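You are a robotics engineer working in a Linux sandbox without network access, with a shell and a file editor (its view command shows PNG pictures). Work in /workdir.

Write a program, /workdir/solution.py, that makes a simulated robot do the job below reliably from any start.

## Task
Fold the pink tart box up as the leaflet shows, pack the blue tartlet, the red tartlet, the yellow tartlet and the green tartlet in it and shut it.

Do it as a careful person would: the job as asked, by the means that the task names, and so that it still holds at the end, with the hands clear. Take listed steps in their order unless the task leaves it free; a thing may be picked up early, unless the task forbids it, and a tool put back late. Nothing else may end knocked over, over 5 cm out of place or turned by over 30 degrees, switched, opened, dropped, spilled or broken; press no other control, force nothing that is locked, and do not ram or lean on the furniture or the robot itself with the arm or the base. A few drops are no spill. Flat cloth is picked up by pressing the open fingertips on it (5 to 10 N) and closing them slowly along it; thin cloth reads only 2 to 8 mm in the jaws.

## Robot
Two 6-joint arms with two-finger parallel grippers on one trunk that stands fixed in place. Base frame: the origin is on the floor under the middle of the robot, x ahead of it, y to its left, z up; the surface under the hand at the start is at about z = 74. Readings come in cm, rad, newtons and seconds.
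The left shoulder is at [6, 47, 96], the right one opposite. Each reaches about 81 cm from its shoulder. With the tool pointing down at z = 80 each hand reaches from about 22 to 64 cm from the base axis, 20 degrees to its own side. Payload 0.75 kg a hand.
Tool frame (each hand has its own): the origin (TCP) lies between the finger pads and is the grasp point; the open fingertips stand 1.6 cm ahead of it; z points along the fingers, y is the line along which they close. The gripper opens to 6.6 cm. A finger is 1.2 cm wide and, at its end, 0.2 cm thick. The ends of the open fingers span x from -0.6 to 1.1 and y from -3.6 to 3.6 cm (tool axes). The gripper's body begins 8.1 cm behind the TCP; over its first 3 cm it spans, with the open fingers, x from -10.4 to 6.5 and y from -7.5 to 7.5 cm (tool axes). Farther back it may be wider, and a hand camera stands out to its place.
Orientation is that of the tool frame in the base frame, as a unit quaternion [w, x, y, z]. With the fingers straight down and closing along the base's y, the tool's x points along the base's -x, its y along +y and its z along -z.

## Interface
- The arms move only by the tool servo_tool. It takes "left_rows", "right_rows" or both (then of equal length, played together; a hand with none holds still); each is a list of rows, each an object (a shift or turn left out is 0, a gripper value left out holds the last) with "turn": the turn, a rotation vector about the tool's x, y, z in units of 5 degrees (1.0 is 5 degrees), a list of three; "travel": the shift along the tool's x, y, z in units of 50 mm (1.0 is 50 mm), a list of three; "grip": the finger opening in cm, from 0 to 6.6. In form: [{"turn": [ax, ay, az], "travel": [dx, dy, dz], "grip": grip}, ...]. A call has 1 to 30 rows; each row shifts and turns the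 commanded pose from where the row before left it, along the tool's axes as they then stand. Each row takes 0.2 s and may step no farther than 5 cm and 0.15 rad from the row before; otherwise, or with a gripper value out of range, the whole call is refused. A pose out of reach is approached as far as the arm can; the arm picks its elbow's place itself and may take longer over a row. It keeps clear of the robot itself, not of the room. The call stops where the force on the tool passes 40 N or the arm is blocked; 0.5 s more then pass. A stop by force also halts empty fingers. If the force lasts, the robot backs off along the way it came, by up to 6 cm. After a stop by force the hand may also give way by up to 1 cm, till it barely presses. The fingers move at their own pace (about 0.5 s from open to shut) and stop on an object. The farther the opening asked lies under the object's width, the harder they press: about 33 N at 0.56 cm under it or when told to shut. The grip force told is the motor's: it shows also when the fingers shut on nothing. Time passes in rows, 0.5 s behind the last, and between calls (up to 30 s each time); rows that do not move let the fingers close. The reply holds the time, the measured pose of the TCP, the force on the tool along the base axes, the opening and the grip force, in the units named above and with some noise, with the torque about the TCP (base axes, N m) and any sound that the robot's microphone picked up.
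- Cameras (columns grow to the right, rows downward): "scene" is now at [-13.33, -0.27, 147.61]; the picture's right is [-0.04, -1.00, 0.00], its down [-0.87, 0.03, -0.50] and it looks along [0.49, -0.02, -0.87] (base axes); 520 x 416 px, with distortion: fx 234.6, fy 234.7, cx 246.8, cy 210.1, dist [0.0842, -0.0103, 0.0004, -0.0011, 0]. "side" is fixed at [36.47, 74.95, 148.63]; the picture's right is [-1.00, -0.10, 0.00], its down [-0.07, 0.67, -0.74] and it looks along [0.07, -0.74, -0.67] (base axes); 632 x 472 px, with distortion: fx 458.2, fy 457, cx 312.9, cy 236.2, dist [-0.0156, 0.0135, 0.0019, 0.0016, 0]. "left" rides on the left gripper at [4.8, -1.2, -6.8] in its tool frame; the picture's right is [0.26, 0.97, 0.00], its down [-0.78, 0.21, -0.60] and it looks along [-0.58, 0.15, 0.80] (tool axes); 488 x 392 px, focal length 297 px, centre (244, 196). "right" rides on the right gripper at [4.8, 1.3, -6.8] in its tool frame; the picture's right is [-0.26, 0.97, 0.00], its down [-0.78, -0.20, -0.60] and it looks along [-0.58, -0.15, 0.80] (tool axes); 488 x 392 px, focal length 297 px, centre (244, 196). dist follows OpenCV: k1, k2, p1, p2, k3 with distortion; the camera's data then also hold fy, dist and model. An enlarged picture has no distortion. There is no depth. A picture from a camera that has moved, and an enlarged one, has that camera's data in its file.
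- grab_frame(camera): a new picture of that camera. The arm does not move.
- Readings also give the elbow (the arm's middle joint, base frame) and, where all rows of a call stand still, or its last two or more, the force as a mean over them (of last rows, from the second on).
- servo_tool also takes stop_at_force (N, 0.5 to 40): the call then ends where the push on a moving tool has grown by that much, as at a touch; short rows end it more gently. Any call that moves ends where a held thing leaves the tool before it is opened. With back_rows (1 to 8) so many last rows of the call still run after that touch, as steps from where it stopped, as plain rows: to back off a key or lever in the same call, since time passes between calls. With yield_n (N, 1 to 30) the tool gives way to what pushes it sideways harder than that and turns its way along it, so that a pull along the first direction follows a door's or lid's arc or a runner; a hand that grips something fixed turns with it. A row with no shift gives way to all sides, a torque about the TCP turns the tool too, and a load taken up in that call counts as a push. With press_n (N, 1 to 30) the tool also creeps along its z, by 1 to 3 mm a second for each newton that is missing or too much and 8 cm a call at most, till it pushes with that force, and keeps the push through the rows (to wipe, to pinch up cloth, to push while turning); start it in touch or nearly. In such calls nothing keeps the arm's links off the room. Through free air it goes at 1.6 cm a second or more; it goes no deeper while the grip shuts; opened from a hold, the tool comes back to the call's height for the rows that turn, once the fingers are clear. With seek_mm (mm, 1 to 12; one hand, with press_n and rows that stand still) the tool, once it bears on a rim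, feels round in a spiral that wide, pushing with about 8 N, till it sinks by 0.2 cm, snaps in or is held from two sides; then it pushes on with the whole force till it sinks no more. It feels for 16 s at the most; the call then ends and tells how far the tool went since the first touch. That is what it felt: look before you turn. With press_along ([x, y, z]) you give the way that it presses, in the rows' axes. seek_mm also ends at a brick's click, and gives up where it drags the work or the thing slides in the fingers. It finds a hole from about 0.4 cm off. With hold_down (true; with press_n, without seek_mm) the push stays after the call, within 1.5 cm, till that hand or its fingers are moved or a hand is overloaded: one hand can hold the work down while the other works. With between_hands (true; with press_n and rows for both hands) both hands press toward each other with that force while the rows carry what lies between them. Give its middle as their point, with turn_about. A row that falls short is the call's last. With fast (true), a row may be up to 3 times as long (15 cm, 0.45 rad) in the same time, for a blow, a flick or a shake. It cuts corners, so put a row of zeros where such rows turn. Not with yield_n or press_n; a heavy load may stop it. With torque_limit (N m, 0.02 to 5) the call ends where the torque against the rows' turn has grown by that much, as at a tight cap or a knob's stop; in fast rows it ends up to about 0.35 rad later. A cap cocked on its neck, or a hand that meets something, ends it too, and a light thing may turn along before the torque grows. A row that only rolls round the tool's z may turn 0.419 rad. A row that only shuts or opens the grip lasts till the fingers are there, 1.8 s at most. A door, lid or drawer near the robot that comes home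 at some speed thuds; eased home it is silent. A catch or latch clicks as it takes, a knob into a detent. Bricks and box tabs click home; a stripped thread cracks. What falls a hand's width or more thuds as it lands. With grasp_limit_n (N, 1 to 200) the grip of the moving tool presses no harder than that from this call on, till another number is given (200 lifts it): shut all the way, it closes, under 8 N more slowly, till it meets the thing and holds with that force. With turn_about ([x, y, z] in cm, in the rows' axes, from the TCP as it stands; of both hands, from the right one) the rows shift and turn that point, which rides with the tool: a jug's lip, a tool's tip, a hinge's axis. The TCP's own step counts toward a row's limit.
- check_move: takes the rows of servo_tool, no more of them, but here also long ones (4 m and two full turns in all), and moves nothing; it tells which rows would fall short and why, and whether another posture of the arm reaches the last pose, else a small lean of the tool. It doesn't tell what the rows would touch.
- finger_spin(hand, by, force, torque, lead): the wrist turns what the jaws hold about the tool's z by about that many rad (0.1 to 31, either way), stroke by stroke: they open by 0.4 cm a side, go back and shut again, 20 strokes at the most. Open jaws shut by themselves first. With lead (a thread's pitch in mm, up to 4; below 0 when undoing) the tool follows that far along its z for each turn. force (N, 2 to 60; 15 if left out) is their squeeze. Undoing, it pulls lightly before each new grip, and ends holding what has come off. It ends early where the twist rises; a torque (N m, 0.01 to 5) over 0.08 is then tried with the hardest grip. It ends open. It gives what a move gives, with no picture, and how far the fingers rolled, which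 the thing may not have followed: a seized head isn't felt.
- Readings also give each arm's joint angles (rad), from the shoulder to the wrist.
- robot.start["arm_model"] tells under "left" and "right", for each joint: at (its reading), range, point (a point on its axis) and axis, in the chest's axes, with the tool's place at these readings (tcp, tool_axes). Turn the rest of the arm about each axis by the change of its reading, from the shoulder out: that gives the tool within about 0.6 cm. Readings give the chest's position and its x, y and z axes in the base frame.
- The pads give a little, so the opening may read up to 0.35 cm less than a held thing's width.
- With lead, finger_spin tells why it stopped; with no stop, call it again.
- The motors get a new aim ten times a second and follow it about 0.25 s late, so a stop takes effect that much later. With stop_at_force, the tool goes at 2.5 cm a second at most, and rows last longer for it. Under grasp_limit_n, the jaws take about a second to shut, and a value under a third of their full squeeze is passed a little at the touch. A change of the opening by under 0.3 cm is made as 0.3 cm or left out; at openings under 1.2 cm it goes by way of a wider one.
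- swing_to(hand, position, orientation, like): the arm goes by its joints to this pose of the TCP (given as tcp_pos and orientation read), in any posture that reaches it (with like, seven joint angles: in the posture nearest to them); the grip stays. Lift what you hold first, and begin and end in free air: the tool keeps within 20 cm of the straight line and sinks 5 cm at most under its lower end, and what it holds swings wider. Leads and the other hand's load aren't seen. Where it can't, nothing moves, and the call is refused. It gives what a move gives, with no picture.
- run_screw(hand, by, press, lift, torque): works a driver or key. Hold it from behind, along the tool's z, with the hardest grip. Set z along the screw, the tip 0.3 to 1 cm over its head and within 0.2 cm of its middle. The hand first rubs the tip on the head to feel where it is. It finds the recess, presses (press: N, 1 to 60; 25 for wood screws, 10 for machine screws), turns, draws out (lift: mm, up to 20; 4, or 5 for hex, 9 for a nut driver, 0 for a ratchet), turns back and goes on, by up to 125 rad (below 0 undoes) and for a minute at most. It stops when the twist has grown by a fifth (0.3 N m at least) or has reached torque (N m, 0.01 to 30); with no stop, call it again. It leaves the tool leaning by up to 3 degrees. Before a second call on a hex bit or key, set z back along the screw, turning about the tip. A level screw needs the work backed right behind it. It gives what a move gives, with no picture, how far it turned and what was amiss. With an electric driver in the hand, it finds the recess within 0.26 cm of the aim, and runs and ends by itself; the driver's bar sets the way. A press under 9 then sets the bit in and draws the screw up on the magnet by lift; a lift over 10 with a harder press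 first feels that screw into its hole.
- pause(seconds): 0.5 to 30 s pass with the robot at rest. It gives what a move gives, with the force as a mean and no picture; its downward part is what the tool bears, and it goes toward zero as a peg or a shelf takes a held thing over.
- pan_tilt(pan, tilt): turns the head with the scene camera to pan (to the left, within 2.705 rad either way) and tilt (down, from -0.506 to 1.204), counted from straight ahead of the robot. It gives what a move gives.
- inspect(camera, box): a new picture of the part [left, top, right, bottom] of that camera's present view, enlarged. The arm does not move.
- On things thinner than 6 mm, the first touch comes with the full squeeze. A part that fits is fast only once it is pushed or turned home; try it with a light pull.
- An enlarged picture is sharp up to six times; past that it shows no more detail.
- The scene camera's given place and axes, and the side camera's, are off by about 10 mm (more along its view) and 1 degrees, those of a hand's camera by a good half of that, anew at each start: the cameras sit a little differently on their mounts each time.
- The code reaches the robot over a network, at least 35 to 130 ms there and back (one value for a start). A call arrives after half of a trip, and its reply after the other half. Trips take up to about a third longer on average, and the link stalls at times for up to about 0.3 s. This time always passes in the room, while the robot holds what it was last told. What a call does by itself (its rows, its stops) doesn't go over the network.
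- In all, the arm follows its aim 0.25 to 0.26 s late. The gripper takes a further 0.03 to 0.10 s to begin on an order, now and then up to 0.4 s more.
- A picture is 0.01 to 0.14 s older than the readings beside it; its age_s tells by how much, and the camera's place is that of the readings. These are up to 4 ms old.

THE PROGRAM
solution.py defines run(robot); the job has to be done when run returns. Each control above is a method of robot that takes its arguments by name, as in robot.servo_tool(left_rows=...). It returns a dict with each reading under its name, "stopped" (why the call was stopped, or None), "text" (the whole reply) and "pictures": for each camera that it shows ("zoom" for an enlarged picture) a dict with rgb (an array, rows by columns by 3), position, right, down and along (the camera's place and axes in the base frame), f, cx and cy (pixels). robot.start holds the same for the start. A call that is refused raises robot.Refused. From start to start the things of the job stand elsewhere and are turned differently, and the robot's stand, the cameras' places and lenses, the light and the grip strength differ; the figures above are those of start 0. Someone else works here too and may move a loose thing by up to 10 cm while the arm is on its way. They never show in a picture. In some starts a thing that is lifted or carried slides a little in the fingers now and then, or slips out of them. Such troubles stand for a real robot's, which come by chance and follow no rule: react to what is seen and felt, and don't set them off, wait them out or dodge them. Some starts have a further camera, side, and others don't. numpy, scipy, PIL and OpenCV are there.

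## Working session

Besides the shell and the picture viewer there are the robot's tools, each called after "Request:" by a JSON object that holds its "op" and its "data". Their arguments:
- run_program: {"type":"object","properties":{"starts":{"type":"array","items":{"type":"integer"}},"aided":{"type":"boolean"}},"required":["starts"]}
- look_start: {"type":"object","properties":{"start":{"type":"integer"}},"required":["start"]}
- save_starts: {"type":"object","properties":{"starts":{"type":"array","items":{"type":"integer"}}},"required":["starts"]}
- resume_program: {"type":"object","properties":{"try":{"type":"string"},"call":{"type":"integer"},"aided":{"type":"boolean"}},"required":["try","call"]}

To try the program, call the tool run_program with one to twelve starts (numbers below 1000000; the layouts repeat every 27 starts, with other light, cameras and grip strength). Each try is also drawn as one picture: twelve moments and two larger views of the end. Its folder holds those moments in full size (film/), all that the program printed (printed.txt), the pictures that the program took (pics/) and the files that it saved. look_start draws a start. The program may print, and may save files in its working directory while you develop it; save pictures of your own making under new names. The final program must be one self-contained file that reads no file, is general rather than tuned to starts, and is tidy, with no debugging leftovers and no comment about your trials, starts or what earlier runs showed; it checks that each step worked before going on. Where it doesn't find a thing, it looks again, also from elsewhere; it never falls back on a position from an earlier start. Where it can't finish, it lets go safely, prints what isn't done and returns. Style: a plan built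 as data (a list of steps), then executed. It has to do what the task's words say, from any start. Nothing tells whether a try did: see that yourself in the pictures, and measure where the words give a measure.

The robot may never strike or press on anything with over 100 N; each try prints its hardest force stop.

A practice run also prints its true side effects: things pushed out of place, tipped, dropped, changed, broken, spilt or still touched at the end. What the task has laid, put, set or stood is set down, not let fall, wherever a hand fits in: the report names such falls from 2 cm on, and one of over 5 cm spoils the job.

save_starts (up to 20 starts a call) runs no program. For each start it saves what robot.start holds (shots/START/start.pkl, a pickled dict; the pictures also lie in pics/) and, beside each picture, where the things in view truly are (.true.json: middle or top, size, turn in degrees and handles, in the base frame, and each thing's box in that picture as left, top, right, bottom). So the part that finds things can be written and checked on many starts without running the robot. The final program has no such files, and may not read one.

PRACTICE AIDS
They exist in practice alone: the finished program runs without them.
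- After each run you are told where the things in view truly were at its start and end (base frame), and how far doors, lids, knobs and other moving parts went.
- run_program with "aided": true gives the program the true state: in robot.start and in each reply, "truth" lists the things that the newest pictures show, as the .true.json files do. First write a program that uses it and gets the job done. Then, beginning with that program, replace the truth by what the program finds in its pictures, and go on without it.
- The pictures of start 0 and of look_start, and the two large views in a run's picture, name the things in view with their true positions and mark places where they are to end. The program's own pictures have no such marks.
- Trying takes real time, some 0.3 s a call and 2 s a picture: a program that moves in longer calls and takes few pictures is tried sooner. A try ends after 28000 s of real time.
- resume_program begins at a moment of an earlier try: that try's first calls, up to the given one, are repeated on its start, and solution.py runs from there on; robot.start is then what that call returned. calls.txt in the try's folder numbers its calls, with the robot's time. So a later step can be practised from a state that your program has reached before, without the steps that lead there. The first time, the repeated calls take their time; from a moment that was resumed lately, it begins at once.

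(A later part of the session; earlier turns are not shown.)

```bash
cd /workdir && cat fin/bench.py fin/plan.py
```

```text
HALF_TIP = 0.45
STAND = (17.5, 86.0)
WORK_X, WORK_YAW = 39.8, 1.5
TABLE_VIEW = [(x, y, TABLE) for x in (22, 80) for y in (-62, 62)]
BOX_VIEW = [(x, y, 0) for x in (-15, 15) for y in (-21, 35)] + [(0, 8, 24)]

Hold = namedtuple("Hold", "role stances point")
Spot = namedtuple("Spot", "y skew room span least")


def stance(toward_x=0.0, toward_y=0.0, roll=0.0):
    """A tool that points down, rolled (0: closing along y), its wrist then leant toward y and toward x; in degrees."""
    a, b, c = np.radians([toward_x, toward_y, roll])
    return ry(a) @ rx(-b) @ rz(c) @ ry(np.pi)


def outreach(arm, point, lean, roll=0.0, swerve=0.0):
    """A tool that leans from straight down the way the arm reaches out to a point; in degrees."""
    way = point - arm.kin.shoulder
    return rz(np.arctan2(way[1], way[0]) + np.radians(swerve)) @ ry(np.radians(180 - lean)) @ rz(np.radians(roll))


def arc(out, angle):
    """The direction of a panel that lay along out and is raised by angle (degrees)."""
    return out * np.cos(np.radians(angle)) + UP * np.sin(np.radians(angle))


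def through(at, *keys, n=4):
    """The goals that at gives on the way from one tuple of its arguments to the next."""
    return [at(*v) for a, b in zip(keys, keys[1:]) for v in np.linspace(a, b, n + 1)[1:]]


def raised(goal, height):
    return Goal(shifted(goal.at, UP * height), goal.grip, tip=goal.tip)


def hand_balls(arm, q, grip):
    """Middles and radii of balls that enclose a hand and its forearm."""
    elbow, wrist, T = arm.kin.chain(q + arm.offset)
    balls = ([(0, y, -8.4, 2.2) for y in (-6, -3, 0, 3, 6)] + [(x, 0, -12.6, 3.1) for x in (-10.5, -7, -3.5)]
             + [(5, -1.2 * SIDE[arm.hand], -8, 1.9), (0, 0, -12, 4), (0, 0, -17, 4.2)]
             + [(0, s * (grip / 2 + y), z, r) for s in (-1, 1) for y, z, r in ((1.6, -5, 2.2), (0.8, -1.8, 1.4))])
    balls = np.array(balls, float)
    fore = wrist + np.linspace(0, 1, 7)[:, None] * (elbow - wrist)
    return np.r_[apply(T, balls[:, :3]), fore], np.r_[balls[:, 3], np.full(7, 4.2)]


class Bench:
    """What is known of the table, and moves given in the box's frame. The hands are named by the box's end that they work at."""

    def __init__(self, robot):
        self.rig = Rig(robot)
        self.arm, self.calibration = self.rig.arm, Calibration(self.rig)
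        self.box, self.leaflet, self.tartlets = Box(WORK_X, 0, 0), None, {}
        self.holding, self.overbent, self.locked = None, {}, False

    @property
    def B(self):
        return self.box.frame

    @property
    def sense(self):
        """1 where the lid lies to the left, else -1."""
        return np.sign(np.cos(self.box.place[2]))

    @property
    def front(self):
        return "right" if self.sense > 0 else "left"

    @property
    def back(self):
        return "left" if self.sense > 0 else "right"

    def look(self, *unsure):
        """Finds the box anew. Each of unsure is a tuple of hinges that may stand at any angle."""
        picture = self.rig.scene_picture(apply(self.B, BOX_VIEW))
        box, votes = fit_box(picture, self.box, {})
        if votes[0].sum() < 3 * votes[1].sum():
            found = search_box(self.rig.scene_picture(TABLE_VIEW), self.box, self.box.place[2] + np.radians(np.arange(-40, 41, 4)))
            if np.linalg.norm(found.place[:2] - box.place[:2]) > 3:
                picture = self.rig.scene_picture(apply(found.frame, BOX_VIEW))
            box = max(fit_box(picture, box, {}), fit_box(picture, found, {}), key=lambda fit: merit(fit[1]))[0]
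        for names in unsure:
            box = scan_hinges(picture, box, names)
        box, votes = fit_box(picture, box, {name: 3 for name in HINGES if box.angle[name]}, 0.5, (6, 3))
        if merit(votes) < 20:
            raise Failed("the box cannot be made out")
        self.box = box
        return picture

    def expect(self, angles):
        self.box = self.box.bent(angles)

    def goal(self, R, point, grip=0.0, finger=None, push=(0, 0, 0), corner=-UP):
        """The tool turned as R with a fingertip's corner at point; finger and corner are the ways in which they lie."""
        y = 0.0 if finger is None else np.sign(R[:, 1] @ finger) * grip / 2
        tip, mirror = np.array([HALF_TIP * np.clip(R[:, 0] @ corner * 5, -1, 1), y, TIP]), np.diag([1, self.sense, 1])
        return Goal(self.B @ frame(R @ mirror, point - R @ tip), grip, self.B[:3, :3] @ push, mirror @ tip)

    def off_leaflet(self, points):
        """How far points keep off the propped-up leaflet and the space behind it."""
        if self.leaflet is None:
            return np.full(len(points), 99.0)
        x, y, z = apply(inv(self.leaflet), points).T
        return np.max([0.5 * z - 0.87 * x, np.abs(y) - 20.5, z - 30], 0)

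    def leeway(self, hand, goals):
        """How well a path keeps off joint limits, the table, the leaflet, the robot's stand and the other hand; 1 or more is good."""
        arm, other = self.arm[hand], self.arm["left" if hand == "right" else "right"]
        there, size = hand_balls(other, other.aim, other.grip)
        worst, joints, walls = [], [arm.solve(goal.at) for goal in goals], 4 * (self.box.angle["near side"] > 45)
        if any(q is None for q in joints) or np.ptp(joints, axis=0).max() > 4.5:
            return np.full(8, -9.0)
        for goal, q in zip(goals, joints):
            here, radii = hand_balls(arm, q, goal.grip)
            inside = np.abs(apply(inv(self.B), here[:11])[:, :2]).max(1) < 8.2 + radii[:11] / 2
            worst.append([(q[4] - 0.1) / 0.25, (q[2] - 0.4) / 0.45, (3.0 - abs(q[3])) / 0.2, (3.0 - abs(q[5])) / 0.15,
                          (np.linalg.norm(here[:, None] - there, axis=2) - radii[:, None] - size).min() / 1.5,
                          (here[:11, 2] - walls * inside - radii[:11] - TABLE).min() / 2.5,
                          (np.maximum(here[:, 0] - STAND[0], here[:, 2] - STAND[1]) - radii).min() / 0.5,
                          (self.off_leaflet(here) - radii).min() + 0.5])
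        return np.min(worst, 0)

    def choose(self, hand, path, options, enough=1.0):
        """The first of some options whose path has enough leeway, else the one with the most."""
        scores = [min(self.leeway(hand, path(option)).min(), enough) for option in options]
        if max(scores) < -0.3:
            raise Failed(f"the {hand} hand has no room")
        return options[int(np.argmax(scores))]

    def run(self, hand, goals, speed=2.0, **options):
        self.rig.run([{hand: goal} for goal in goals], speed, **options)

    def rise(self, *hands, height=14.0):
        poses = {hand: self.arm[hand].goal() for hand in hands}
        stage = {hand: Goal(shifted(T, UP * (TABLE + height - T[2, 3]))) for hand, T in poses.items() if T[2, 3] < TABLE + height - 0.5}
        if stage:
            self.rig.run([stage], 3.0)

    def travel(self, hand, goal):
        """Goes by the joints to a goal in free air, by way of a point nearer its own side where the other hand is in the way."""
        arm = self.arm[hand]
        inner = min(arm.goal(), goal.at, key=lambda T: T[1, 3] * SIDE[hand])

        def room(goals):
            ends = [arm.aim] + [arm.solve(goal.at) for goal in goals]
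            if any(q is None for q in ends):
                return -9
            way = np.concatenate([np.linspace(a, b, 14) for a, b in zip(ends, ends[1:])])
            return min(self.leeway(hand, [Goal(arm.kin.fk(q + arm.offset), OPEN) for q in way])[4:].min(), 2.0)
        vias = [[Goal(shifted(inner, (dx, dy * SIDE[hand], dz)), goal.grip)] for dx, dy, dz in ((0, 7, 0), (0, 12, 3), (-5, 10, 3), (5, 10, 3))]
        self.run(hand, max([[goal]] + [via + [goal] for via in vias], key=room), 3.5, joints=True)

    def park(self, *hands):
        """Takes hands up and aside, out of the head camera's view of the table."""
        if self.holding and getattr(self, self.holding.role) in hands:
            self.holding = None
        ends = {hand: frame(stance(-10, 10 * SIDE[hand], -45 * SIDE[hand]), [32, 42 * SIDE[hand], TABLE + 24]) for hand in hands}
        away = [hand for hand in hands if np.abs(ends[hand] - self.arm[hand].goal()).max() > 2]
        self.rise(*away, height=24.0 if self.box.angle["back wall"] > 25 else 14.0)
        for hand in sorted(away, key=lambda hand: -self.arm[hand].goal()[1, 3] * SIDE[hand]):
            self.travel(hand, Goal(ends[hand]))

    def let_go(self):
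        """Frees whatever the hands pinch or press, and parks them."""
        self.rig.run([{hand: Goal(grip=min(arm.width + 1.5, OPEN)) for hand, arm in self.arm.items()}], rows=5, grasp_limit_n=200)
        self.park(*SIDE)

    def hover(self, hand, goal, gap=1.0, height=12.0, settle=True):
        """Comes down from above to rest a gap over a goal."""
        self.travel(hand, raised(goal, max(TABLE + height - goal.at[2, 3], gap)))
        self.run(hand, [raised(goal, gap)])
        if settle:
            self.rig.settle(hand)

    def plant(self, hand, goal, force):
        self.run(hand, [goal, Goal(push=-UP * force)], rows=3)

    def bear(self, hand, reading):
        """Presses harder till the hand's force reading has come up to a value."""
        arm = self.arm[hand]
        for _ in range(4):
            missing = reading - np.linalg.norm(arm.force)
            if missing > 1.2:
                self.run(hand, [Goal(push=arm.push - UP * min(missing / 1.7, 5))] * 4)

    def insist(self, hand, goal, normal):
        """Changes the push along a normal until the fingertip rests at its goal."""
        arm, n = self.arm[hand], self.B[:3, :3] @ normal
        for _ in range(4):
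            self.rig.wait(1.5)
            miss = (apply(goal.at, goal.tip) - apply(arm.pose(), goal.tip)) @ n
            give = ((arm.kin.jacobian(arm.q)[:3].T @ n) ** 2 / arm.STIFF).sum() / 100
            if abs(miss) > 0.08:
                self.run(hand, [Goal(push=arm.push + n * np.clip(miss / give, -3, 3))], rows=2)

    def wanted(self, spot):
        """The box as it should lie at a spot: square to the robot, and nearer to it where the leaflet leaves too little room."""
        for x in np.arange(WORK_X, spot.least, -0.25):
            box = Box(x, (spot.y - spot.skew * (WORK_X - x)) * self.sense, np.radians(90 - (90 - WORK_YAW) * self.sense), self.box.angle)
            if self.off_leaflet(apply(box.frame, [(spot.room, y, 0) for y in np.linspace(*spot.span, 15)])).min() > 0:
                break
        return box

    def astray(self, spot):
        """How far the box lies from a spot, and by how many degrees it is turned."""
        miss = self.wanted(spot).place - self.box.place
        return np.hypot(miss[0], miss[1] / 1.5), abs(np.degrees(wrap(miss[2])))

    def way_to(self, spot, n=12):
        """The box on its way from where it lies to a spot."""
        miss = self.wanted(spot).place - self.box.place
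        return [Box(*(self.box.place + np.r_[miss[:2], wrap(miss[2])] * t), self.box.angle) for t in np.linspace(0, 1, n + 1)]

    def drag(self, spot):
        """Drags the box to a spot and squares it, one fingertip on its base and one on its lid, a stretch at a time."""
        def places(point):
            return np.array([apply(box.frame, [*point, CARD]) for box in self.way_to(spot)])

        def stretch(hand, point):
            return np.abs(np.linalg.norm((places(point) - self.arm[hand].kin.shoulder)[:, :2], axis=1) - 44).max()

        def track(hand, option):
            point, lean, roll = option
            turns = [outreach(self.arm[hand], p, lean, roll) for p in places(point)]
            return [Goal(frame(R, p - R @ [0, 0, TIP] + UP * HALF_TIP * abs(R[2, 0])), 0.0) for R, p in zip(turns, places(point))]
        self.park(*SIDE)
        self.look()
        flat, options = self.box.angle["far side"] < 20, {}
        points = {self.front: product((0, 5, -5), [-4.5]) if flat else [(0, 1)], self.back: product((0, 5, -5) if flat else [0], (22, 18))}
        for hand in points:
            ways = product(sorted(points[hand], key=partial(stretch, hand)), (10, 20, 0, 30, -10), (0, 90, -90))
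            options[hand] = self.choose(hand, partial(track, hand), list(ways))
            self.hover(hand, track(hand, options[hand])[0])
        before = self.box.place
        self.look()
        if np.abs(self.box.place - before).max() > 1.5:
            raise Failed("the box has been moved")
        for _ in range(7):
            tracks, stages = {hand: track(hand, option) for hand, option in options.items()}, []
            n = int(min(12, 120 / max(np.linalg.norm(goals[-1].at[:3, 3] - goals[0].at[:3, 3]) for goals in tracks.values()))) + 1
            for hand, goals in tracks.items():
                pull = goals[-1].at[:3, 3] - goals[0].at[:3, 3]
                push, rest = 3 * pull / max(np.linalg.norm(pull), 1.0) - UP * 7, [Goal(push=-UP * 7)] * 3
                stages.append([raised(goals[0], 1), goals[0], goals[0]] + rest + [Goal(goal.at, 0.0, push) for goal in goals[:n]] + rest + [raised(goals[n - 1], 1)])
            self.rig.run([dict(zip(options, stage)) for stage in zip(*stages)], 0.6)
            self.box = self.way_to(spot)[n - 1]
            self.look()
            if np.all(np.less(self.astray(spot), (0.7, 1.5))):
                break
        self.park(*SIDE)

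    def slide(self, hand, spot):
        """Slides the box to a spot by the hand that holds it down."""
        arm, way = self.arm[hand], np.r_[self.wanted(spot).place[:2] - self.box.place[:2], 0]
        light = Goal(push=-UP * 7)
        self.run(hand, [light, Goal(shifted(arm.goal(), way), push=unit(way) * 3 - UP * 7), light, Goal(push=arm.push)], 0.5, rows=3)
        self.box = Box(*(self.box.place + way), self.box.angle)
        self.look()

    def hold(self, hold, spot, tolerance):
        """Sees to it that the box lies at a spot, with a hand holding it down."""
        hand = getattr(self, hold.role)

        def at(how):
            return self.goal(stance(*how), [*hold.point, CARD])

        def on_point():
            return np.linalg.norm(apply(inv(self.B) @ self.arm[hand].pose(), [0, 0, TIP])[:2] - hold.point) < 1.6
        self.look()
        if np.any(np.greater(self.astray(spot), (10, tolerance))):
            self.drag(spot)
        if self.holding != hold or not on_point():
            self.park(*SIDE)
            self.look()
            goal = at(self.choose(hand, lambda how: [at(how)], hold.stances))
            self.hover(hand, goal)
            self.look()
            if not on_point():
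                raise Failed("the box has been moved")
            self.plant(hand, goal, 14)
            self.holding = hold
            self.look()
        if self.astray(spot)[0] > 0.8:
            self.slide(hand, spot)
def find_box(bench):
    """Finds the flat blank, and corrects the head camera's place by its known shape."""
    bench.park(*SIDE)
    box = search_box(bench.rig.scene_picture(TABLE_VIEW), bench.box, np.radians(np.arange(0, 360, 4)))
    bench.calibration.add_place(box)
    if not bench.calibration.add_view(bench.rig.scene_picture(apply(box.frame, BOX_VIEW)), box, (24, 12, 6, 3)):
        raise Failed("the blank is not to be seen")
    bench.box = bench.calibration.adjust()
    bench.look()


def calibrate(bench):
    """Shows the flat blank to both hands' cameras from several sides, and works out the arms' and cameras' errors."""
    bench.park(*SIDE)
    rig, calibration, picture = bench.rig, bench.calibration, bench.look()
    begun, middle, seen = len(calibration.views), apply(bench.B, [0, 7, 0]), dict.fromkeys(SIDE, 0)
    calibration.add_place(bench.box)
    calibration.add_view(picture, bench.box, (6, 3))
    bench.leaflet = find_leaflet(rig.scene_picture(TABLE_VIEW))

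    def view(hand, swerve, lean, roll, distance, back):
        s, arm = SIDE[hand], bench.arm[hand]
        R = outreach(arm, middle, lean, roll * s, swerve * s)
        x, y, z = middle - unit(R @ [-0.4, 0, 0.9]) * distance - back * unit((middle - arm.kin.shoulder) * [1, 1, 0])
        return Goal(frame(R, [np.clip(x, 22, 48), middle[1] + s * max(s * (y - middle[1]), 13), max(z, TABLE + 11)]), OPEN)
    for pose in ((0, 0, 0, 20), (-11, 29, 52, 17), (11, 17, -40, 17), (0, 9, 86, 15), (0, 9, -74, 15)):
        options = {hand: [view(hand, *pose, back) for back in range(0, 20, 2)] for hand in SIDE}
        stage = {hand: next((goal for goal in goals if bench.leeway(hand, [goal]).min() > 0.5), None) for hand, goals in options.items()}
        stage = {hand: goal for hand, goal in stage.items() if goal}
        if stage:
            rig.run([stage], 3.0, joints=True)
            for hand in stage:
                seen[hand] += calibration.add_view(rig.hand_picture(hand), bench.box, (40, 25, 12, 6, 3))
            bench.box = calibration.adjust()
    bench.park(*SIDE)
    before = bench.box.place
    bench.look()
    if min(seen.values()) < 3 or np.abs((bench.box.place - before) * (1, 1, 20)).max() > 0.4:
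        del calibration.views[begun:]
        raise Failed("the cameras do not agree on where the blank lies")
    bench.leaflet = find_leaflet(rig.scene_picture(TABLE_VIEW))


def stands(bench, ranges, also=()):
    """Whether hinges are seen to stand within their ranges of degrees; the hinges in also may have turned with them."""
    bench.look(tuple(ranges), *[(name,) for name in also])
    return all(low <= bench.box.angle[name] <= high for name, (low, high) in ranges.items())


def lies_at(bench, spot):
    bench.look()
    return np.all(np.less(bench.astray(spot), (2, 4)))


def is_clear(bench):
    find_tartlets(bench)
    return not in_the_way(bench)


def is_locked(bench):
    bench.look(*[] if bench.locked else [("front wall", "inner wall"), ("wall top",)])
    return bench.locked


FAR = Spot(-4.0, 0.8, 16.5, (-14, 14), 33.0)
NEAR = Spot(-4.0, 0, 11.5, (-14, 14), 38.4)
FAR_WING = Spot(-2.0, 0, 15.5, (17, 28), 33.0)
NEAR_WING = Spot(-2.0, 0, 11.5, (-14, 14), 38.4)
SPOTS = {"far": FAR, "near": NEAR}
WING_SPOTS = {"far": FAR_WING, "near": NEAR_WING}

ON_BASE = {"front": Hold("back", [(0, 36, -90)], (0, 5.5)), "back": Hold("front", [(0, -20, -90)], (0, -1.5))}
IN_TRAY = Hold("back", [(0, 22, 90)], (0, 2))
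ON_LID = Hold("front", [(-30, -20, 45), (-30, -25, 45), (-35, -20, 45), (-20, -25, 45), (-25, -32, 45)], (-2.5, 15.5))

Step = namedtuple("Step", "name action check hold spot", defaults=(None, None, None))
PLAN = [
    Step("find the blank", find_box),
    Step("calibrate the arms", calibrate),
    Step("set tartlets out of the way", clear_table, is_clear),
    Step("lay the blank square", partial(Bench.drag, spot=FAR), partial(lies_at, spot=FAR)),
    Step("calibrate the arms at the work place", calibrate),
    *[Step(f"fold up the {way} side",
           partial(crease, name=f"{way} side", role="front", stances=leaning(-1), places=(-3.5, -5, -2), rest=90.5, force=4.0),
           partial(stands, ranges={f"{way} side": (82, 104)}, also=[f"{way} {end} ear" for end in ENDS]), ON_BASE["front"], SPOTS[way]) for way in WAYS],
    *[Step(f"turn in the {way} {end} ear", partial(tuck, way=way, end=end, rest=89),
           partial(stands, ranges={f"{way} {end} ear": (80, 105)}), ON_BASE[end], SPOTS[way]) for end in ENDS for way in WAYS],
    Step("fold up the front wall", raise_front, partial(stands, ranges={"front wall": (35, 95), "inner wall": (-20, 120)}), IN_TRAY, NEAR),
    Step("roll the inner wall over and lock its tabs", lock_front, is_locked, IN_TRAY, NEAR),
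    *[Step(f"fold in the {way} wing",
           partial(crease, name=f"{way} wing", role="back", stances=leaning(1), places=(23.5, 25, 22), rest=95.5, force=3.0),
           partial(stands, ranges={f"{way} wing": (88, 112)}), ON_LID, WING_SPOTS[way]) for way in WAYS],
    Step("fold in the flap",
         partial(crease, name="flap", role="back", stances=[(x, 0, roll) for roll in (0, 180) for x in (0, 10, 20)], places=(3, 0), rest=55.5, force=2.0),
         partial(stands, ranges={"flap": (42, 75)}), ON_LID, NEAR_WING),
    *[Step(f"pack the {colour} tartlet", partial(pack, colour=colour), partial(is_packed, colour=colour)) for colour in GLAZE],
    Step("raise the back wall and shut the lid", shut_lid, partial(stands, ranges={"back wall": (82, 98), "lid": (85, 100)})),
]
ATTEMPTS = 4


def carry_out(bench, step):
    """Tries a step till its check is passed. Gives None then, and else what went wrong last."""
    trouble = None
    for _ in range(ATTEMPTS):
        try:
            if trouble and step.check:
                if step.check(bench):
                    return None
            if step.hold:
                bench.hold(step.hold, step.spot, 2.5 if trouble else 5.0)
            step.action(bench)
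            if step.check is None or step.check(bench):
                return None
            trouble = "it did not come out as it should"
        except Failed as failure:
            trouble = str(failure)
            bench.let_go()
    return trouble


def run(robot):
    bench = Bench(robot)
    for i, step in enumerate(PLAN):
        trouble = carry_out(bench, step)
        if trouble:
            bench.let_go()
            print(f"Could not {step.name}: {trouble}. Not done: " + "; ".join(later.name for later in PLAN[i:]) + ".")
            return
    print("The box is folded, packed and shut.")
```

```bash
cd /workdir && cat fin/see.py fin/track.py fin/calib.py dev/trace.py dev/t_pry.py dev/look.py dev/logs.sh
```

```text
PINK = np.array([0.26, 0.1])


def camera_frame(picture):
    u, _, v = np.linalg.svd(np.c_[picture["right"], picture["down"], picture["along"]])
    return frame(u @ v, picture["position"])


def project(picture, T, points):
    """Pixels and depths of points, T taking them into the camera's frame."""
    P = apply(T, points)
    z = np.maximum(P[..., 2], 1e-3)
    return np.stack([P[..., 0] / z * picture["f"] + picture["cx"], P[..., 1] / z * picture["f"] + picture["cy"]], -1), P[..., 2]


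def tints(picture):
    """The logarithms of red and of blue over green, counted from those of the table; zero on what is nearly black."""
    if "tint" not in picture:
        f = cv2.GaussianBlur(picture["rgb"].astype("f4"), (0, 0), 1.0) + 8
        tint = np.log(f[..., ::2] / f[..., 1:2])
        plain = (np.abs(tint - (0.13, -0.21)) < 0.16).all(-1) & (f[..., 1] > 80)
        enough = plain.mean() > 0.02
        picture["table"] = np.median(f[plain, 1]) - 8 if enough else 130
        picture["tint"] = ((tint - (np.median(tint[plain], 0) if enough else (0.13, -0.21))) * (f.max(-1, keepdims=True) > 55)).astype("f4")
    return picture["tint"]


def lightness(picture):
    """The brightness of each pixel as a share of the table's."""
    tints(picture)
    return picture["rgb"][..., 1].astype("f4") / np.float32(picture["table"])


def top_view(picture, image, corner, size, z, step):
    """An image resampled on a level plane; rows run along x and columns along y."""
    x, y = np.mgrid[:size[0]:step, :size[1]:step]
    uv, depth = project(picture, inv(picture["frame"]), np.stack([x + corner[0], y + corner[1], x * 0 + z], -1))
    uv[depth < 1] = -9
    return cv2.remap(image.astype("f4"), np.clip(uv, -9, 9999).astype("f4"), None, cv2.INTER_LINEAR)
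def card_map(picture):
    """How much each pixel looks like the card's pink face, from 0 to 1; not a number on the robot and on tartlets."""
    if "card" not in picture:
        tint = tints(picture)
        pink = tint @ PINK / (PINK @ PINK)
        light = cv2.medianBlur(lightness(picture), 5)
        other = (light < 0.6) & (pink < 0.5) | (pink > 2.4) | (np.abs(tint @ [PINK[1], -PINK[0]]) / (PINK @ PINK) > 0.55)
        other = cv2.dilate(cv2.erode(other.astype("u1"), np.ones((5, 5))), np.ones((9, 9)))
        picture["card"] = np.where(other, np.nan, np.clip(pink, 0, 1)).astype("f4")
    return picture["card"]


def match_edges(picture, box, radius):
    """Edge points in view as (panel's number, point), where they are seen, their normals, and whether they were found."""
    view, eye = inv(picture["frame"]), picture["frame"][:3, 3]
    owner, local, world, tangent = [], [], [], []
    for i, (name, T) in enumerate(box.frames().items()):
        panel = PANELS[name]
        rim = panel.rim + UP * CARD * (apply(inv(T), eye)[2] > MID)
        owner += [i] * len(rim)
        local += list(rim)
        world += list(apply(T, rim))
        tangent += list(np.cross(UP, panel.rim_out) @ T[:3, :3].T)
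    owner, local, world = np.array(owner), np.array(local), np.array(world)
    uv = project(picture, view, world)[0]
    normal = (project(picture, view, world + 0.01 * np.array(tangent))[0] - uv)[:, ::-1] * (1, -1)
    normal /= np.linalg.norm(normal, axis=1)[:, None] + 1e-12

    def across(half, keep):
        return uv[keep, None] + np.arange(-half, half + 0.1, 0.5)[:, None] * normal[keep, None]
    pixels = across(6, slice(None))
    rays = np.dstack([(pixels - (picture["cx"], picture["cy"])) / picture["f"], np.ones(pixels.shape[:2])]) @ picture["frame"][:3, :3].T
    hit, face = (v.reshape(pixels.shape[:2]) for v in box.cast(eye, rays.reshape(-1, 3)))
    model = gaussian_filter1d(face.astype("f4"), 2.6, axis=1)[:, 4:-4]
    keep = (hit[:, 9:-9] == owner[:, None]).any(1) & (np.ptp(model[:, 4:-4], axis=1) > 0.3)
    pixels, model = across(4 + radius, keep), model[keep]
    seen = sliding_window_view(map_coordinates(card_map(picture), [pixels[..., 1], pixels[..., 0]], order=1, cval=np.nan), 17, axis=1)
    shifts = np.arange(-radius, radius + 0.1, 0.5)
    cost = (seen - model[:, None]).var(2) / model.var(1)[:, None] + 2 * (seen - model[:, None]).mean(2) ** 2
    clear = ~np.isnan(cost[:, 2 * radius])
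    cost = np.nan_to_num(cost, nan=9.0)
    weight = np.exp(-(cost - cost.min(1)[:, None]) / 0.05)
    best = (cost + 0.15 * (shifts / radius) ** 2).argmin(1)
    weight *= np.abs(np.arange(len(shifts)) - best[:, None]) < 3
    shift = (weight * shifts).sum(1) / (weight.sum(1) + 1e-30)
    found = (cost[np.arange(len(best)), best] < 0.5) & (np.abs(shift) < radius - 0.3)
    return tuple(v[found | clear] for v in (owner[keep], local[keep], uv[keep] + shift[:, None] * normal[keep], normal[keep], found))


def edge_errors(picture, box, match):
    owner, local, seen, normal, _ = match
    T = np.array(list(box.frames().values()))[owner]
    world = np.einsum("nij,nj->ni", T[:, :3, :3], local) + T[:, :3, 3]
    return ((project(picture, inv(picture["frame"]), world)[0] - seen) * normal).sum(1)


def fit_box(picture, box, doubts, loose=1.0, radii=(12, 6, 3)):
    """Fits the place and the hinges in doubts. Gives the box, and for each panel the counts of edge points that agree and not."""
    spread = np.r_[loose, loose, loose / 12, list(doubts.values())]

    def changed(x):
        x = x * spread
        return Box(*(box.place + x[:3]), {**box.angle, **{name: box.angle[name] + a for name, a in zip(doubts, x[3:])}})
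    x = np.zeros(len(spread))
    for radius in radii:
        match = match_edges(picture, changed(x), radius)
        found = [v[match[4]] for v in match]
        for _ in range(3):
            errors = edge_errors(picture, changed(x), found)
            J = np.array([edge_errors(picture, changed(x + 1e-4 * e), found) - errors for e in np.eye(len(x))]) / 1e-4
            weight = 1 / ((radius / 3) ** 2 + 2 * errors ** 2)
            x -= np.linalg.solve(J * weight @ J.T + np.eye(len(x)), J * weight @ errors + x)
    good = match[4] & (np.abs(edge_errors(picture, changed(x), match)) < 1.2)
    return changed(x), np.array([np.bincount(match[0][which], minlength=len(PANELS)) for which in (good, ~good)])


def merit(votes):
    return votes[0].sum() - 0.7 * votes[1].sum()


def scan_hinges(picture, box, names):
    """The box with the angles of some hinges that fit best, wherever they stand."""
    grid = range(-40, 131, 10) if len(names) == 1 else range(0, 121, 15)
    starts = [box] + [box.bent(dict(zip(names, angles))) for angles in product(grid, repeat=len(names))]
    fits = [fit_box(picture, start, dict.fromkeys(names, 6), 0.02, (8, 3)) for start in starts]
    return max(fits, key=lambda fit: merit(fit[1]) - sum(abs(fit[0].angle[name] - box.angle[name]) for name in names) / 40)[0]


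def search_box(picture, box, yaws):
    """The box laid where its silhouette covers the pink best, seen from above."""
    corner, step, eye = np.array([0.0, -90.0]), 0.5, picture["frame"][:3, 3]
    evidence = np.nan_to_num(top_view(picture, np.nan_to_num(np.sign(card_map(picture) - 0.55)), corner, (100, 180), TABLE, step))
    options = []
    for yaw in yaws:
        turned, shape = Box(*box.place[:2], yaw, box.angle), np.zeros((161, 161), "f4")
        for name, T in turned.frames().items():
            rays = apply(T, PANELS[name].corners) - eye
            flat = (eye + rays * (TABLE - eye[2]) / rays[:, 2:])[:, :2] - box.place[:2]
            cv2.fillConvexPoly(shape, np.round(flat[:, ::-1] / step + 80).astype("i4"), 1.0)
        score = cv2.filter2D(evidence, -1, 2 * shape - cv2.dilate(shape, np.ones((9, 9))), borderType=cv2.BORDER_CONSTANT)
        options.append((score.max(), *(corner + np.array(np.unravel_index(score.argmax(), score.shape)) * step), yaw))
    return Box(*max(options)[1:], box.angle)
def rim_errors(picture, T, match):
    """How far the flat blank's edge points lie from where they are seen, T taking them into the camera's frame."""
    return ((project(picture, T, match[1])[0] - match[2]) * match[3]).sum(1)


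def match_blank(picture, box, radii):
    """The flat blank's edge points that a picture shows, whatever the error of the camera's place; None if they do not fit."""
    told, x = picture["frame"], np.zeros(6)
    for radius in radii:
        picture["frame"] = told @ inv(delta(x))
        match = match_edges(picture, box, radius)
        found = [v[match[4]] for v in match]
        if len(found[0]) < 20:
            return None

        def errors(x):
            return rim_errors(picture, delta(x) @ inv(told) @ box.frame, found)
        x = least_squares(lambda x: np.r_[errors(x), x / [2, 2, 2, .1, .1, .1] * radius / 6], x,
                          loss="cauchy", f_scale=max(0.7, radius / 5), x_scale=[1, 1, 1, .03, .03, .03]).x
    good = np.abs(errors(x)) < 1.0
    return [v[good] for v in found] if good.sum() > max(40, 0.6 * len(match[0])) else None


class Calibration:
    """Finds the joints' offsets and the cameras' true mounts from views of the flat blank, wherever it has lain."""
    ARM = np.r_[np.radians([1.2, 0.5, 0.5, 2.5, 2.5, 2.5]), 0.5, 0.5, 0.8, 0.007, 0.007, 0.007]
    SPREAD = np.r_[ARM, ARM, 0.8, 0.8, 1.3, 0.015, 0.015, 0.015]
    BLANK = np.array([5, 5, 0.2])

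    def __init__(self, rig):
        self.rig, self.x, self.places, self.views = rig, np.zeros(len(self.SPREAD)), [], []

    def add_place(self, box):
        self.places.append(box.place)
        self.x = np.r_[self.x, 0, 0, 0]

    def add_view(self, picture, box, radii):
        match = match_blank(picture, box, radii)
        if match:
            self.views.append(({k: v for k, v in picture.items() if k not in ("rgb", "tint", "card")}, match, len(self.places) - 1))
        return bool(match)

    def use(self, x):
        errors = x[:30] * self.SPREAD
        for arm, part in zip(self.rig.arm.values(), (errors[:12], errors[12:24])):
            arm.offset, arm.mount = part[:6], delta(part[6:])
        self.rig.scene_mount = delta(errors[24:])
        return [Box(*place) for place in self.places + x[30:].reshape(-1, 3) * self.BLANK]

    def errors(self, x):
        boxes = self.use(x)
        return np.concatenate([rim_errors(picture, inv(self.rig.eye(picture)) @ boxes[i].frame, match) / 2 for picture, match, i in self.views] + [x])

    def adjust(self):
        """Explains all views at once; gives the blank where it lies now."""
        self.x = least_squares(self.errors, self.x, loss="soft_l1", max_nfev=15).x
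        return self.use(self.x)[-1]
import pickle,os,sys,glob,time,traceback
np.set_printoptions(precision=2,suppress=True,linewidth=250)
LOCAL='LOCAL' in os.environ
def log(*a):
    for n in('log.txt','trace.txt'):
        with open(n,'a') as f: print(*a,file=f)
def trace(*a):
    with open('trace.txt','a') as f: print(*a,file=f)
def short(n): return ''.join(w[0] for w in n.split()) if n not in('lid','flap') else n
KNOWN=('stops so far','time_s','left_','right_','chest','head pan','left joints allow','right joints allow')
class Spy:
    def __init__(s,robot): s._r=robot; s.start=robot.start; s.Refused=robot.Refused; s.n=0; s.th={}; s.t=0; s.fresh={}
    def __getattr__(s,name):
        def f(**kw):
            s.n+=1
            try: r=getattr(s._r,name)(**kw)
            except s.Refused as e: log('   #%d REFUSED'%s.n,str(e)[:200]); raise
            odd=[l for l in r.get('text','').split('\n') if l and not l.startswith(KNOWN)]
            if odd and name not in('inspect','grab_frame'): log('   #%d'%s.n,name,str(odd)[:260])
            s.fresh={t['name'].replace('pink tart box ','').replace('pink tart ',''):t for t in r.get('truth',[])}; s.th.update(s.fresh); s.t=r.get('time_s',s.t)
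            return r
        return f
def true_angles(b,th):
    far,near=('right','left') if b.box is None or b.sense>0 else('left','right')
    return {k.replace(far,'far').replace(near,'near').replace('lid wing','wing').replace('lid flap','flap'):t['now'] for k,t in th.items() if 'now' in t}
def true_place(th): t=th['box']; return np.r_[t['centre'][:2],np.radians(t['yaw'])]
def changes(b):
    s=b.rig.robot; now={short(k):round(v) for k,v in true_angles(b,s.fresh).items()}; x=s.fresh.get('box')
    if x: now['box']='%.1f,%.1f,%.0f'%(*x['centre'][:2],x['yaw'])+(' t%d'%x['tilt'] if x['tilt'] else '')
    for k,t in s.fresh.items():
        if k.endswith('tartlet') and 'centre' in t: now[k[:3]]='%.1f,%.1f,%.1f'%tuple(t['centre'])+(' t%d'%t['tilt'] if t.get('tilt',0)>3 else '')
    old=s.__dict__.setdefault('old',{}); out=' '.join('%s=%s'%kv for kv in now.items() if kv[1]!=old.get(kv[0],0)); old.update(now); return out
def callers(): return '<'.join('%s:%d'%(f.name,f.lineno) for f in traceback.extract_stack()[::-1] if f.name not in('run','play','w_play','w_wait','callers','note','w_look','wait','w_init'))[:34]
BENCH=[]
def note(hands):
    b=BENCH[0]; s=''
    for h in hands if b.box else ():
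        a=b.arm[h]; I=inv(b.B); p=apply(I@a.pose(),[0,0,TIP]); e=p-apply(I@a.goal(),[0,0,TIP])
        s+=' %s %.1f,%.1f,%.1f e%.1f,%.1f,%.1f g%.2f P%.0f F%.0f'%(h[0].upper(),*p,*e,a.width,np.linalg.norm(a.push),np.linalg.norm(a.force))
    trace('#%d'%b.rig.robot.n,callers(),s,'|',changes(b),'| '+b.rig.robot._r.contacts() if LOCAL else '')
_play,_wait,_look,_choose,_adjust,_plan,_sight,_find=Rig.play,Rig.wait,Bench.look,Bench.choose,Calibration.adjust,plan_carry,sight_tartlet,find_tartlets
def w_play(rig,paths,**o):
    try: _play(rig,paths,**o)
    finally: note(paths)
def w_wait(rig,s): _wait(rig,s); note(())
def w_look(b,*unsure):
    s=b.rig.robot
    if LOCAL: s.pause(seconds=.1); b.box=Box(*true_place(s.th),{k:v*(abs(v)>2) for k,v in true_angles(b,s.th).items()}); return
    t=time.process_time(); p=_look(b,*unsure); v=fit_box(p,b.box,{},.02,(3,))[1].sum(1); tr=true_angles(b,s.fresh); d=''
    if 'box' in s.fresh: e=b.box.place-true_place(s.fresh); d='err %.2f,%.2f,%.1f'%(*e[:2],np.degrees(wrap(e[2])))
    wrong=' '.join('%s=%.0f(%.0f)'%(short(k),b.box.angle[k],a) for k,a in tr.items() if abs(a-b.box.angle[k])>4)
    trace('#%d look %.1f,%.1f,%.1f v%d/%d %s %s %s %.1fs'%(s.n,*b.box.place[:2],np.degrees(b.box.place[2]),*v,d,' '.join('%s=%.0f'%(short(k),b.box.angle[k]) for g in unsure for k in g),wrong and 'WRONG '+wrong,time.process_time()-t))
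    return p
def w_choose(b,hand,path,options,*a):
    try: how=_choose(b,hand,path,options,*a)
    except Failed: log('   no room',[b.leeway(hand,path(o)).round(1) for o in options[:3]]); raise
    l=b.leeway(hand,path(how)); (log if l.min()<.2 else trace)('   choose',how,l.round(1)); return how
def w_adjust(c):
    box=_adjust(c); e=c.errors(c.x)[:-len(c.x)]*2; trace('   adjust',len(c.views),'rms %.2f'%np.sqrt((e**2).mean()),np.degrees(c.rig.arm['left'].offset),np.degrees(c.rig.arm['right'].offset),c.x[24:30]); return box
def w_plan(b,colour,targets):
    t=time.process_time(); p=_plan(b,colour,targets); log('   plan',colour,b.tartlets[colour][:2],p and '%.2f %s %d %d %d %s'%(*p[:5],p.target[:2]),'%.0fs'%(time.process_time()-t)); return p
def true_tartlet(b,c): return np.r_[b.rig.robot.th[c+' tartlet']['centre'][:2],TABLE]
def w_sight(b,hand,colour,near):
    if LOCAL: return np.r_[true_tartlet(b,colour)[:2],near[2]]
    f=_sight(b,hand,colour,near); trace('   sight',f,'moved',(f-near)[:2]); return f
def w_find(b):
    if LOCAL: b.park(*SIDE); b.look(); b.tartlets={c:true_tartlet(b,c) for c in GLAZE}; return
    p=_find(b); trace('   tartlets',{c[0]:(v[:2]-(true_tartlet(b,c)[:2] if c+' tartlet' in b.rig.robot.th else 0)) for c,v in b.tartlets.items()}); return p
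Rig.play,Rig.wait,Bench.look,Bench.choose,Calibration.adjust,plan_carry,sight_tartlet,find_tartlets=w_play,w_wait,w_look,w_choose,w_adjust,w_plan,w_sight,w_find
_init=Failed.__init__
def w_init(e,*a): _init(e,*a); log('   FAILED',*a,'@',callers())
Failed.__init__=w_init
if LOCAL:
    def bare_spots(p): return [np.array([x,y,TABLE]) for x in range(35,60,2) for y in range(-47,48,2)]
    def local_start(b):
        p=dict(b.rig.scene); p['frame']=camera_frame(p); tints(p); b.leaflet=find_leaflet(p); b.park(*SIDE); b.look()
    PLAN[0]=Step('start',local_start); PLAN[1]=PLAN[4]=Step('skip',lambda b:None)
class Pk(pickle.Pickler):
    def persistent_id(s,o):
        if isinstance(o,Spy): return 'robot'
        if isinstance(o,type) and o.__name__ in globals() and globals()[o.__name__] is o and o.__module__ not in('builtins','functools','itertools') and not o.__module__.startswith(('numpy','scipy')): return o.__name__
def unpickle(spy,path): return type('U',(pickle.Unpickler,),dict(persistent_load=lambda s,i:spy if i=='robot' else globals()[i]))(open(path,'rb')).load()
def key(r): return np.r_[r['time_s']/100,r['left_joint angles'],r['right_joint angles'],r['left_wrist_force'],r['right_wrist_force']]
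FIRST,LAST=int(os.environ.get('FROM',0)),int(os.environ.get('TO',STOP))
def run(robot):
    spy=Spy(robot); first=0
    if LOCAL and FIRST: first,spy.n,spy.start,b,x=unpickle(spy,'s%02d.pkl'%FIRST); robot.load(x)
    elif robot.start['time_s']>.5:
        k=key(robot.start); d,path=min((np.abs(np.load(p)-k)[:15].max(),p) for p in glob.glob('/workdir/runs/*/s[0-9]*.npy'))
        first,spy.n,spy.start,b,_=unpickle(spy,path.replace('.npy','.pkl')); log('resumed',path,d)
    else: b=Bench(spy)
    b.__dict__.update({k:v for k,v in Bench(spy).__dict__.items() if k not in b.__dict__}); BENCH[:]=[b]
    for i,step in list(enumerate(PLAN))[first:LAST+1]:
        r=spy.pause(seconds=.5); np.save('s%02d.npy'%i,key(r)); Pk(open('s%02d.pkl'%i,'wb')).dump((i,spy.n,spy.start,b,robot.dump() if LOCAL else None)); n=spy.n; tries=[]
        def action(b,step=step):
            if tries: log('   again',' '.join('%s=%.0f'%(short(k),v) for k,v in b.box.angle.items() if v) if b.box else '')
            tries.append(1); step.action(b)
        try: trouble=carry_out(b,step._replace(action=action))
        except Exception: log(traceback.format_exc()[-700:]); return
        names=[k for k in HINGES if k in step.name or 'lock' in step.name and 'wall' in k or 'shut' in step.name and k in('lid','flap','far wing','near wing')]; tr=true_angles(b,spy.th)
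        log('%d #%d t%.0f %s'%(i,n,spy.t,step.name[-18:]),'x%d'%len(tries) if len(tries)>1 else '',*['%s=%.0f(%.0f)'%(short(k),b.box.angle[k],tr.get(k,-99)) for k in names],'%.1f,%.1f,%.0f'%(*b.box.place[:2],np.degrees(b.box.place[2])) if b.box else '',trouble or '')
        if LOCAL: robot.shot(step.name,half=30,at=(0,5,3))
        if trouble: b.let_go(); return
def pry_test(b,name,role,stances,places):
    hand,panel=getattr(b,role),PANELS[name]; out,width=panel.out,panel.width; arm=b.arm[hand]; spy=b.rig.robot
    def path(o):
        rock,*pose=o
        return [prying(b,*pose,out,width,a) for a in np.linspace(0,rock,4)]+([sweeping(b,*pose,out,width,a) for a in(45,90,120,155)] if 'inner' not in name and name!='flap' else [])
    hinges=[panel.root+np.abs(np.cross(out,UP))*a for a in places]
    rock,how,hinge=b.choose(hand,path,[(r,h,g) for r in(32,27) for g in hinges for h in stances],.3)
    at=partial(prying,b,how,hinge,out,width)
    def st():
        p=apply(inv(b.B)@arm.pose(),np.array([[0,s*arm.width/2,TIP] for s in(-1,1)])); r=np.sort((p-hinge)@out)
        return '%.0f/%.2f/%.2f'%(true_angles(b,spy.th).get(name,-99)+(true_angles(b,spy.th).get('front wall',0)+true_angles(b,spy.th).get('wall top',0) if 'inner' in name else 0),arm.width,r[0])
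    for P,D in ((3,14),(4.5,16),(2,14)):
        o=[]; p0=true_place(spy.th)
        b.hover(hand,at(0,.5))
        b.run(hand,[at(0,.5),at(0,.5,3),at(0,-.25,3),at(0,-.25,D)],rows=3); o.append(st())
        b.run(hand,[at(0,-.25,D,3)]*3+[at(a,-.25,D,3) for a in range(5)],rows=2,grasp_limit_n=P); o.append(st())
        b.run(hand,[at(a,-.25,D,3) for a in np.linspace(6,16,6)]); o.append(st())
        b.run(hand,[at(a,-.25,D,3) for a in np.linspace(18,rock,8)]); o.append(st())
        b.rig.wait(3); o.append(st()); ok=float(o[-1].split('/')[0])>20; F=np.linalg.norm(arm.force)
        b.run(hand,[at(rock,.5,3)],rows=3); b.run(hand,[at(2,.5)],rows=3,grasp_limit_n=200); o.append(st().split('/')[0])
        b.rise(hand); b.look((name,)); d=true_place(spy.th)-p0
        log('  ',short(name),how,rock,P,'OK' if ok else 'FAIL',*o,'F%.0f d%.1f,%.1f,%.0f'%(F,*d[:2],np.degrees(d[2])))
        if ok: break
T=lambda name,role,stances,places,hold,spot:Step(name,partial(pry_test,name=name,role=role,stances=stances,places=places),None,hold,spot)
PLAN[5:]=[T(f'{w} side','front',leaning(-1),(-3.5,-5,-2),ON_BASE['front'],SPOTS[w]) for w in WAYS]+[T('inner wall','front',[(x,0,0) for x in(0,-10,10)],(0,),IN_TRAY,NEAR)]+[T(f'{w} wing','back',leaning(1),(23.5,25,22),ON_LID,WING_SPOTS[w]) for w in WAYS]+[T('flap','back',[(x,0,r) for r in(0,180) for x in(0,10,20)],(3,0),ON_LID,NEAR_WING)]
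"""helpers for offline picture work"""
import json,glob,pickle,sys,os,numpy as np,cv2
np.set_printoptions(precision=2,suppress=True,linewidth=200)
def load(*names):
    g={}
    for n in names: exec(open(f'/workdir/dev/{n}.py').read(),g)
    return g
def pic(path):
    p=json.load(open(path.replace('.png','.json'))); p['rgb']=cv2.imread(path)[...,::-1].copy(); return p
def start(n):
    st=pickle.load(open(f'/workdir/shots/{n}/start.pkl','rb')); th={}
    for p in glob.glob(f'/workdir/shots/{n}/pics/*.true.json'):
        for t in json.load(open(p))['things']: th[t['name']]=t
    return st,th
STARTS=sorted(int(s.split('/')[-1]) for s in glob.glob('/workdir/shots/*'))
def sheet(ims,cols,out='/workdir/pics/t.png'):
    ims=list(ims); ims+=[ims[0]*0]*(-len(ims)%cols); cv2.imwrite(out,np.vstack([np.hstack(ims[i:i+cols]) for i in range(0,len(ims),cols)])[...,::-1])
def fin(*names):
    g={}
    for n in names: exec(compile(open(f'/workdir/fin/{n}.py').read(),n,'exec'),g)
    return g
def overlay(g,p,box,k=1.5):
    m=g['match_edges'](p,box,3); e=g['edge_errors'](p,box,m); im=cv2.resize(p['rgb'],None,fx=k,fy=k,interpolation=cv2.INTER_CUBIC)
    for uv,n,f,x in zip(m[2],m[3],m[4],e): cv2.circle(im,tuple(np.round((uv+n*x+.5)*k*8-4).astype(int).tolist()),9,(0,255,0) if f and abs(x)<1.2 else (0,80,255),-1,cv2.LINE_AA,3)
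    return im
def undist(g,p):
    p=dict(p)
    if 'dist' in p:
        K=np.array([[p['f'],0,p['cx']],[0,p.get('fy',p['f']),p['cy']],[0,0,1]]); N=K.copy(); N[1,1]=p['f']; p['rgb']=cv2.undistort(p['rgb'],K,np.array(p.pop('dist')),None,N)
    p['frame']=g['camera_frame'](p); return p
#!/bin/bash
# logs.sh NNN : the logs of one run
for d in runs/$1_*; do echo "== $d"; cat $d/log.txt | cut -c1-${2:-260}; done
```

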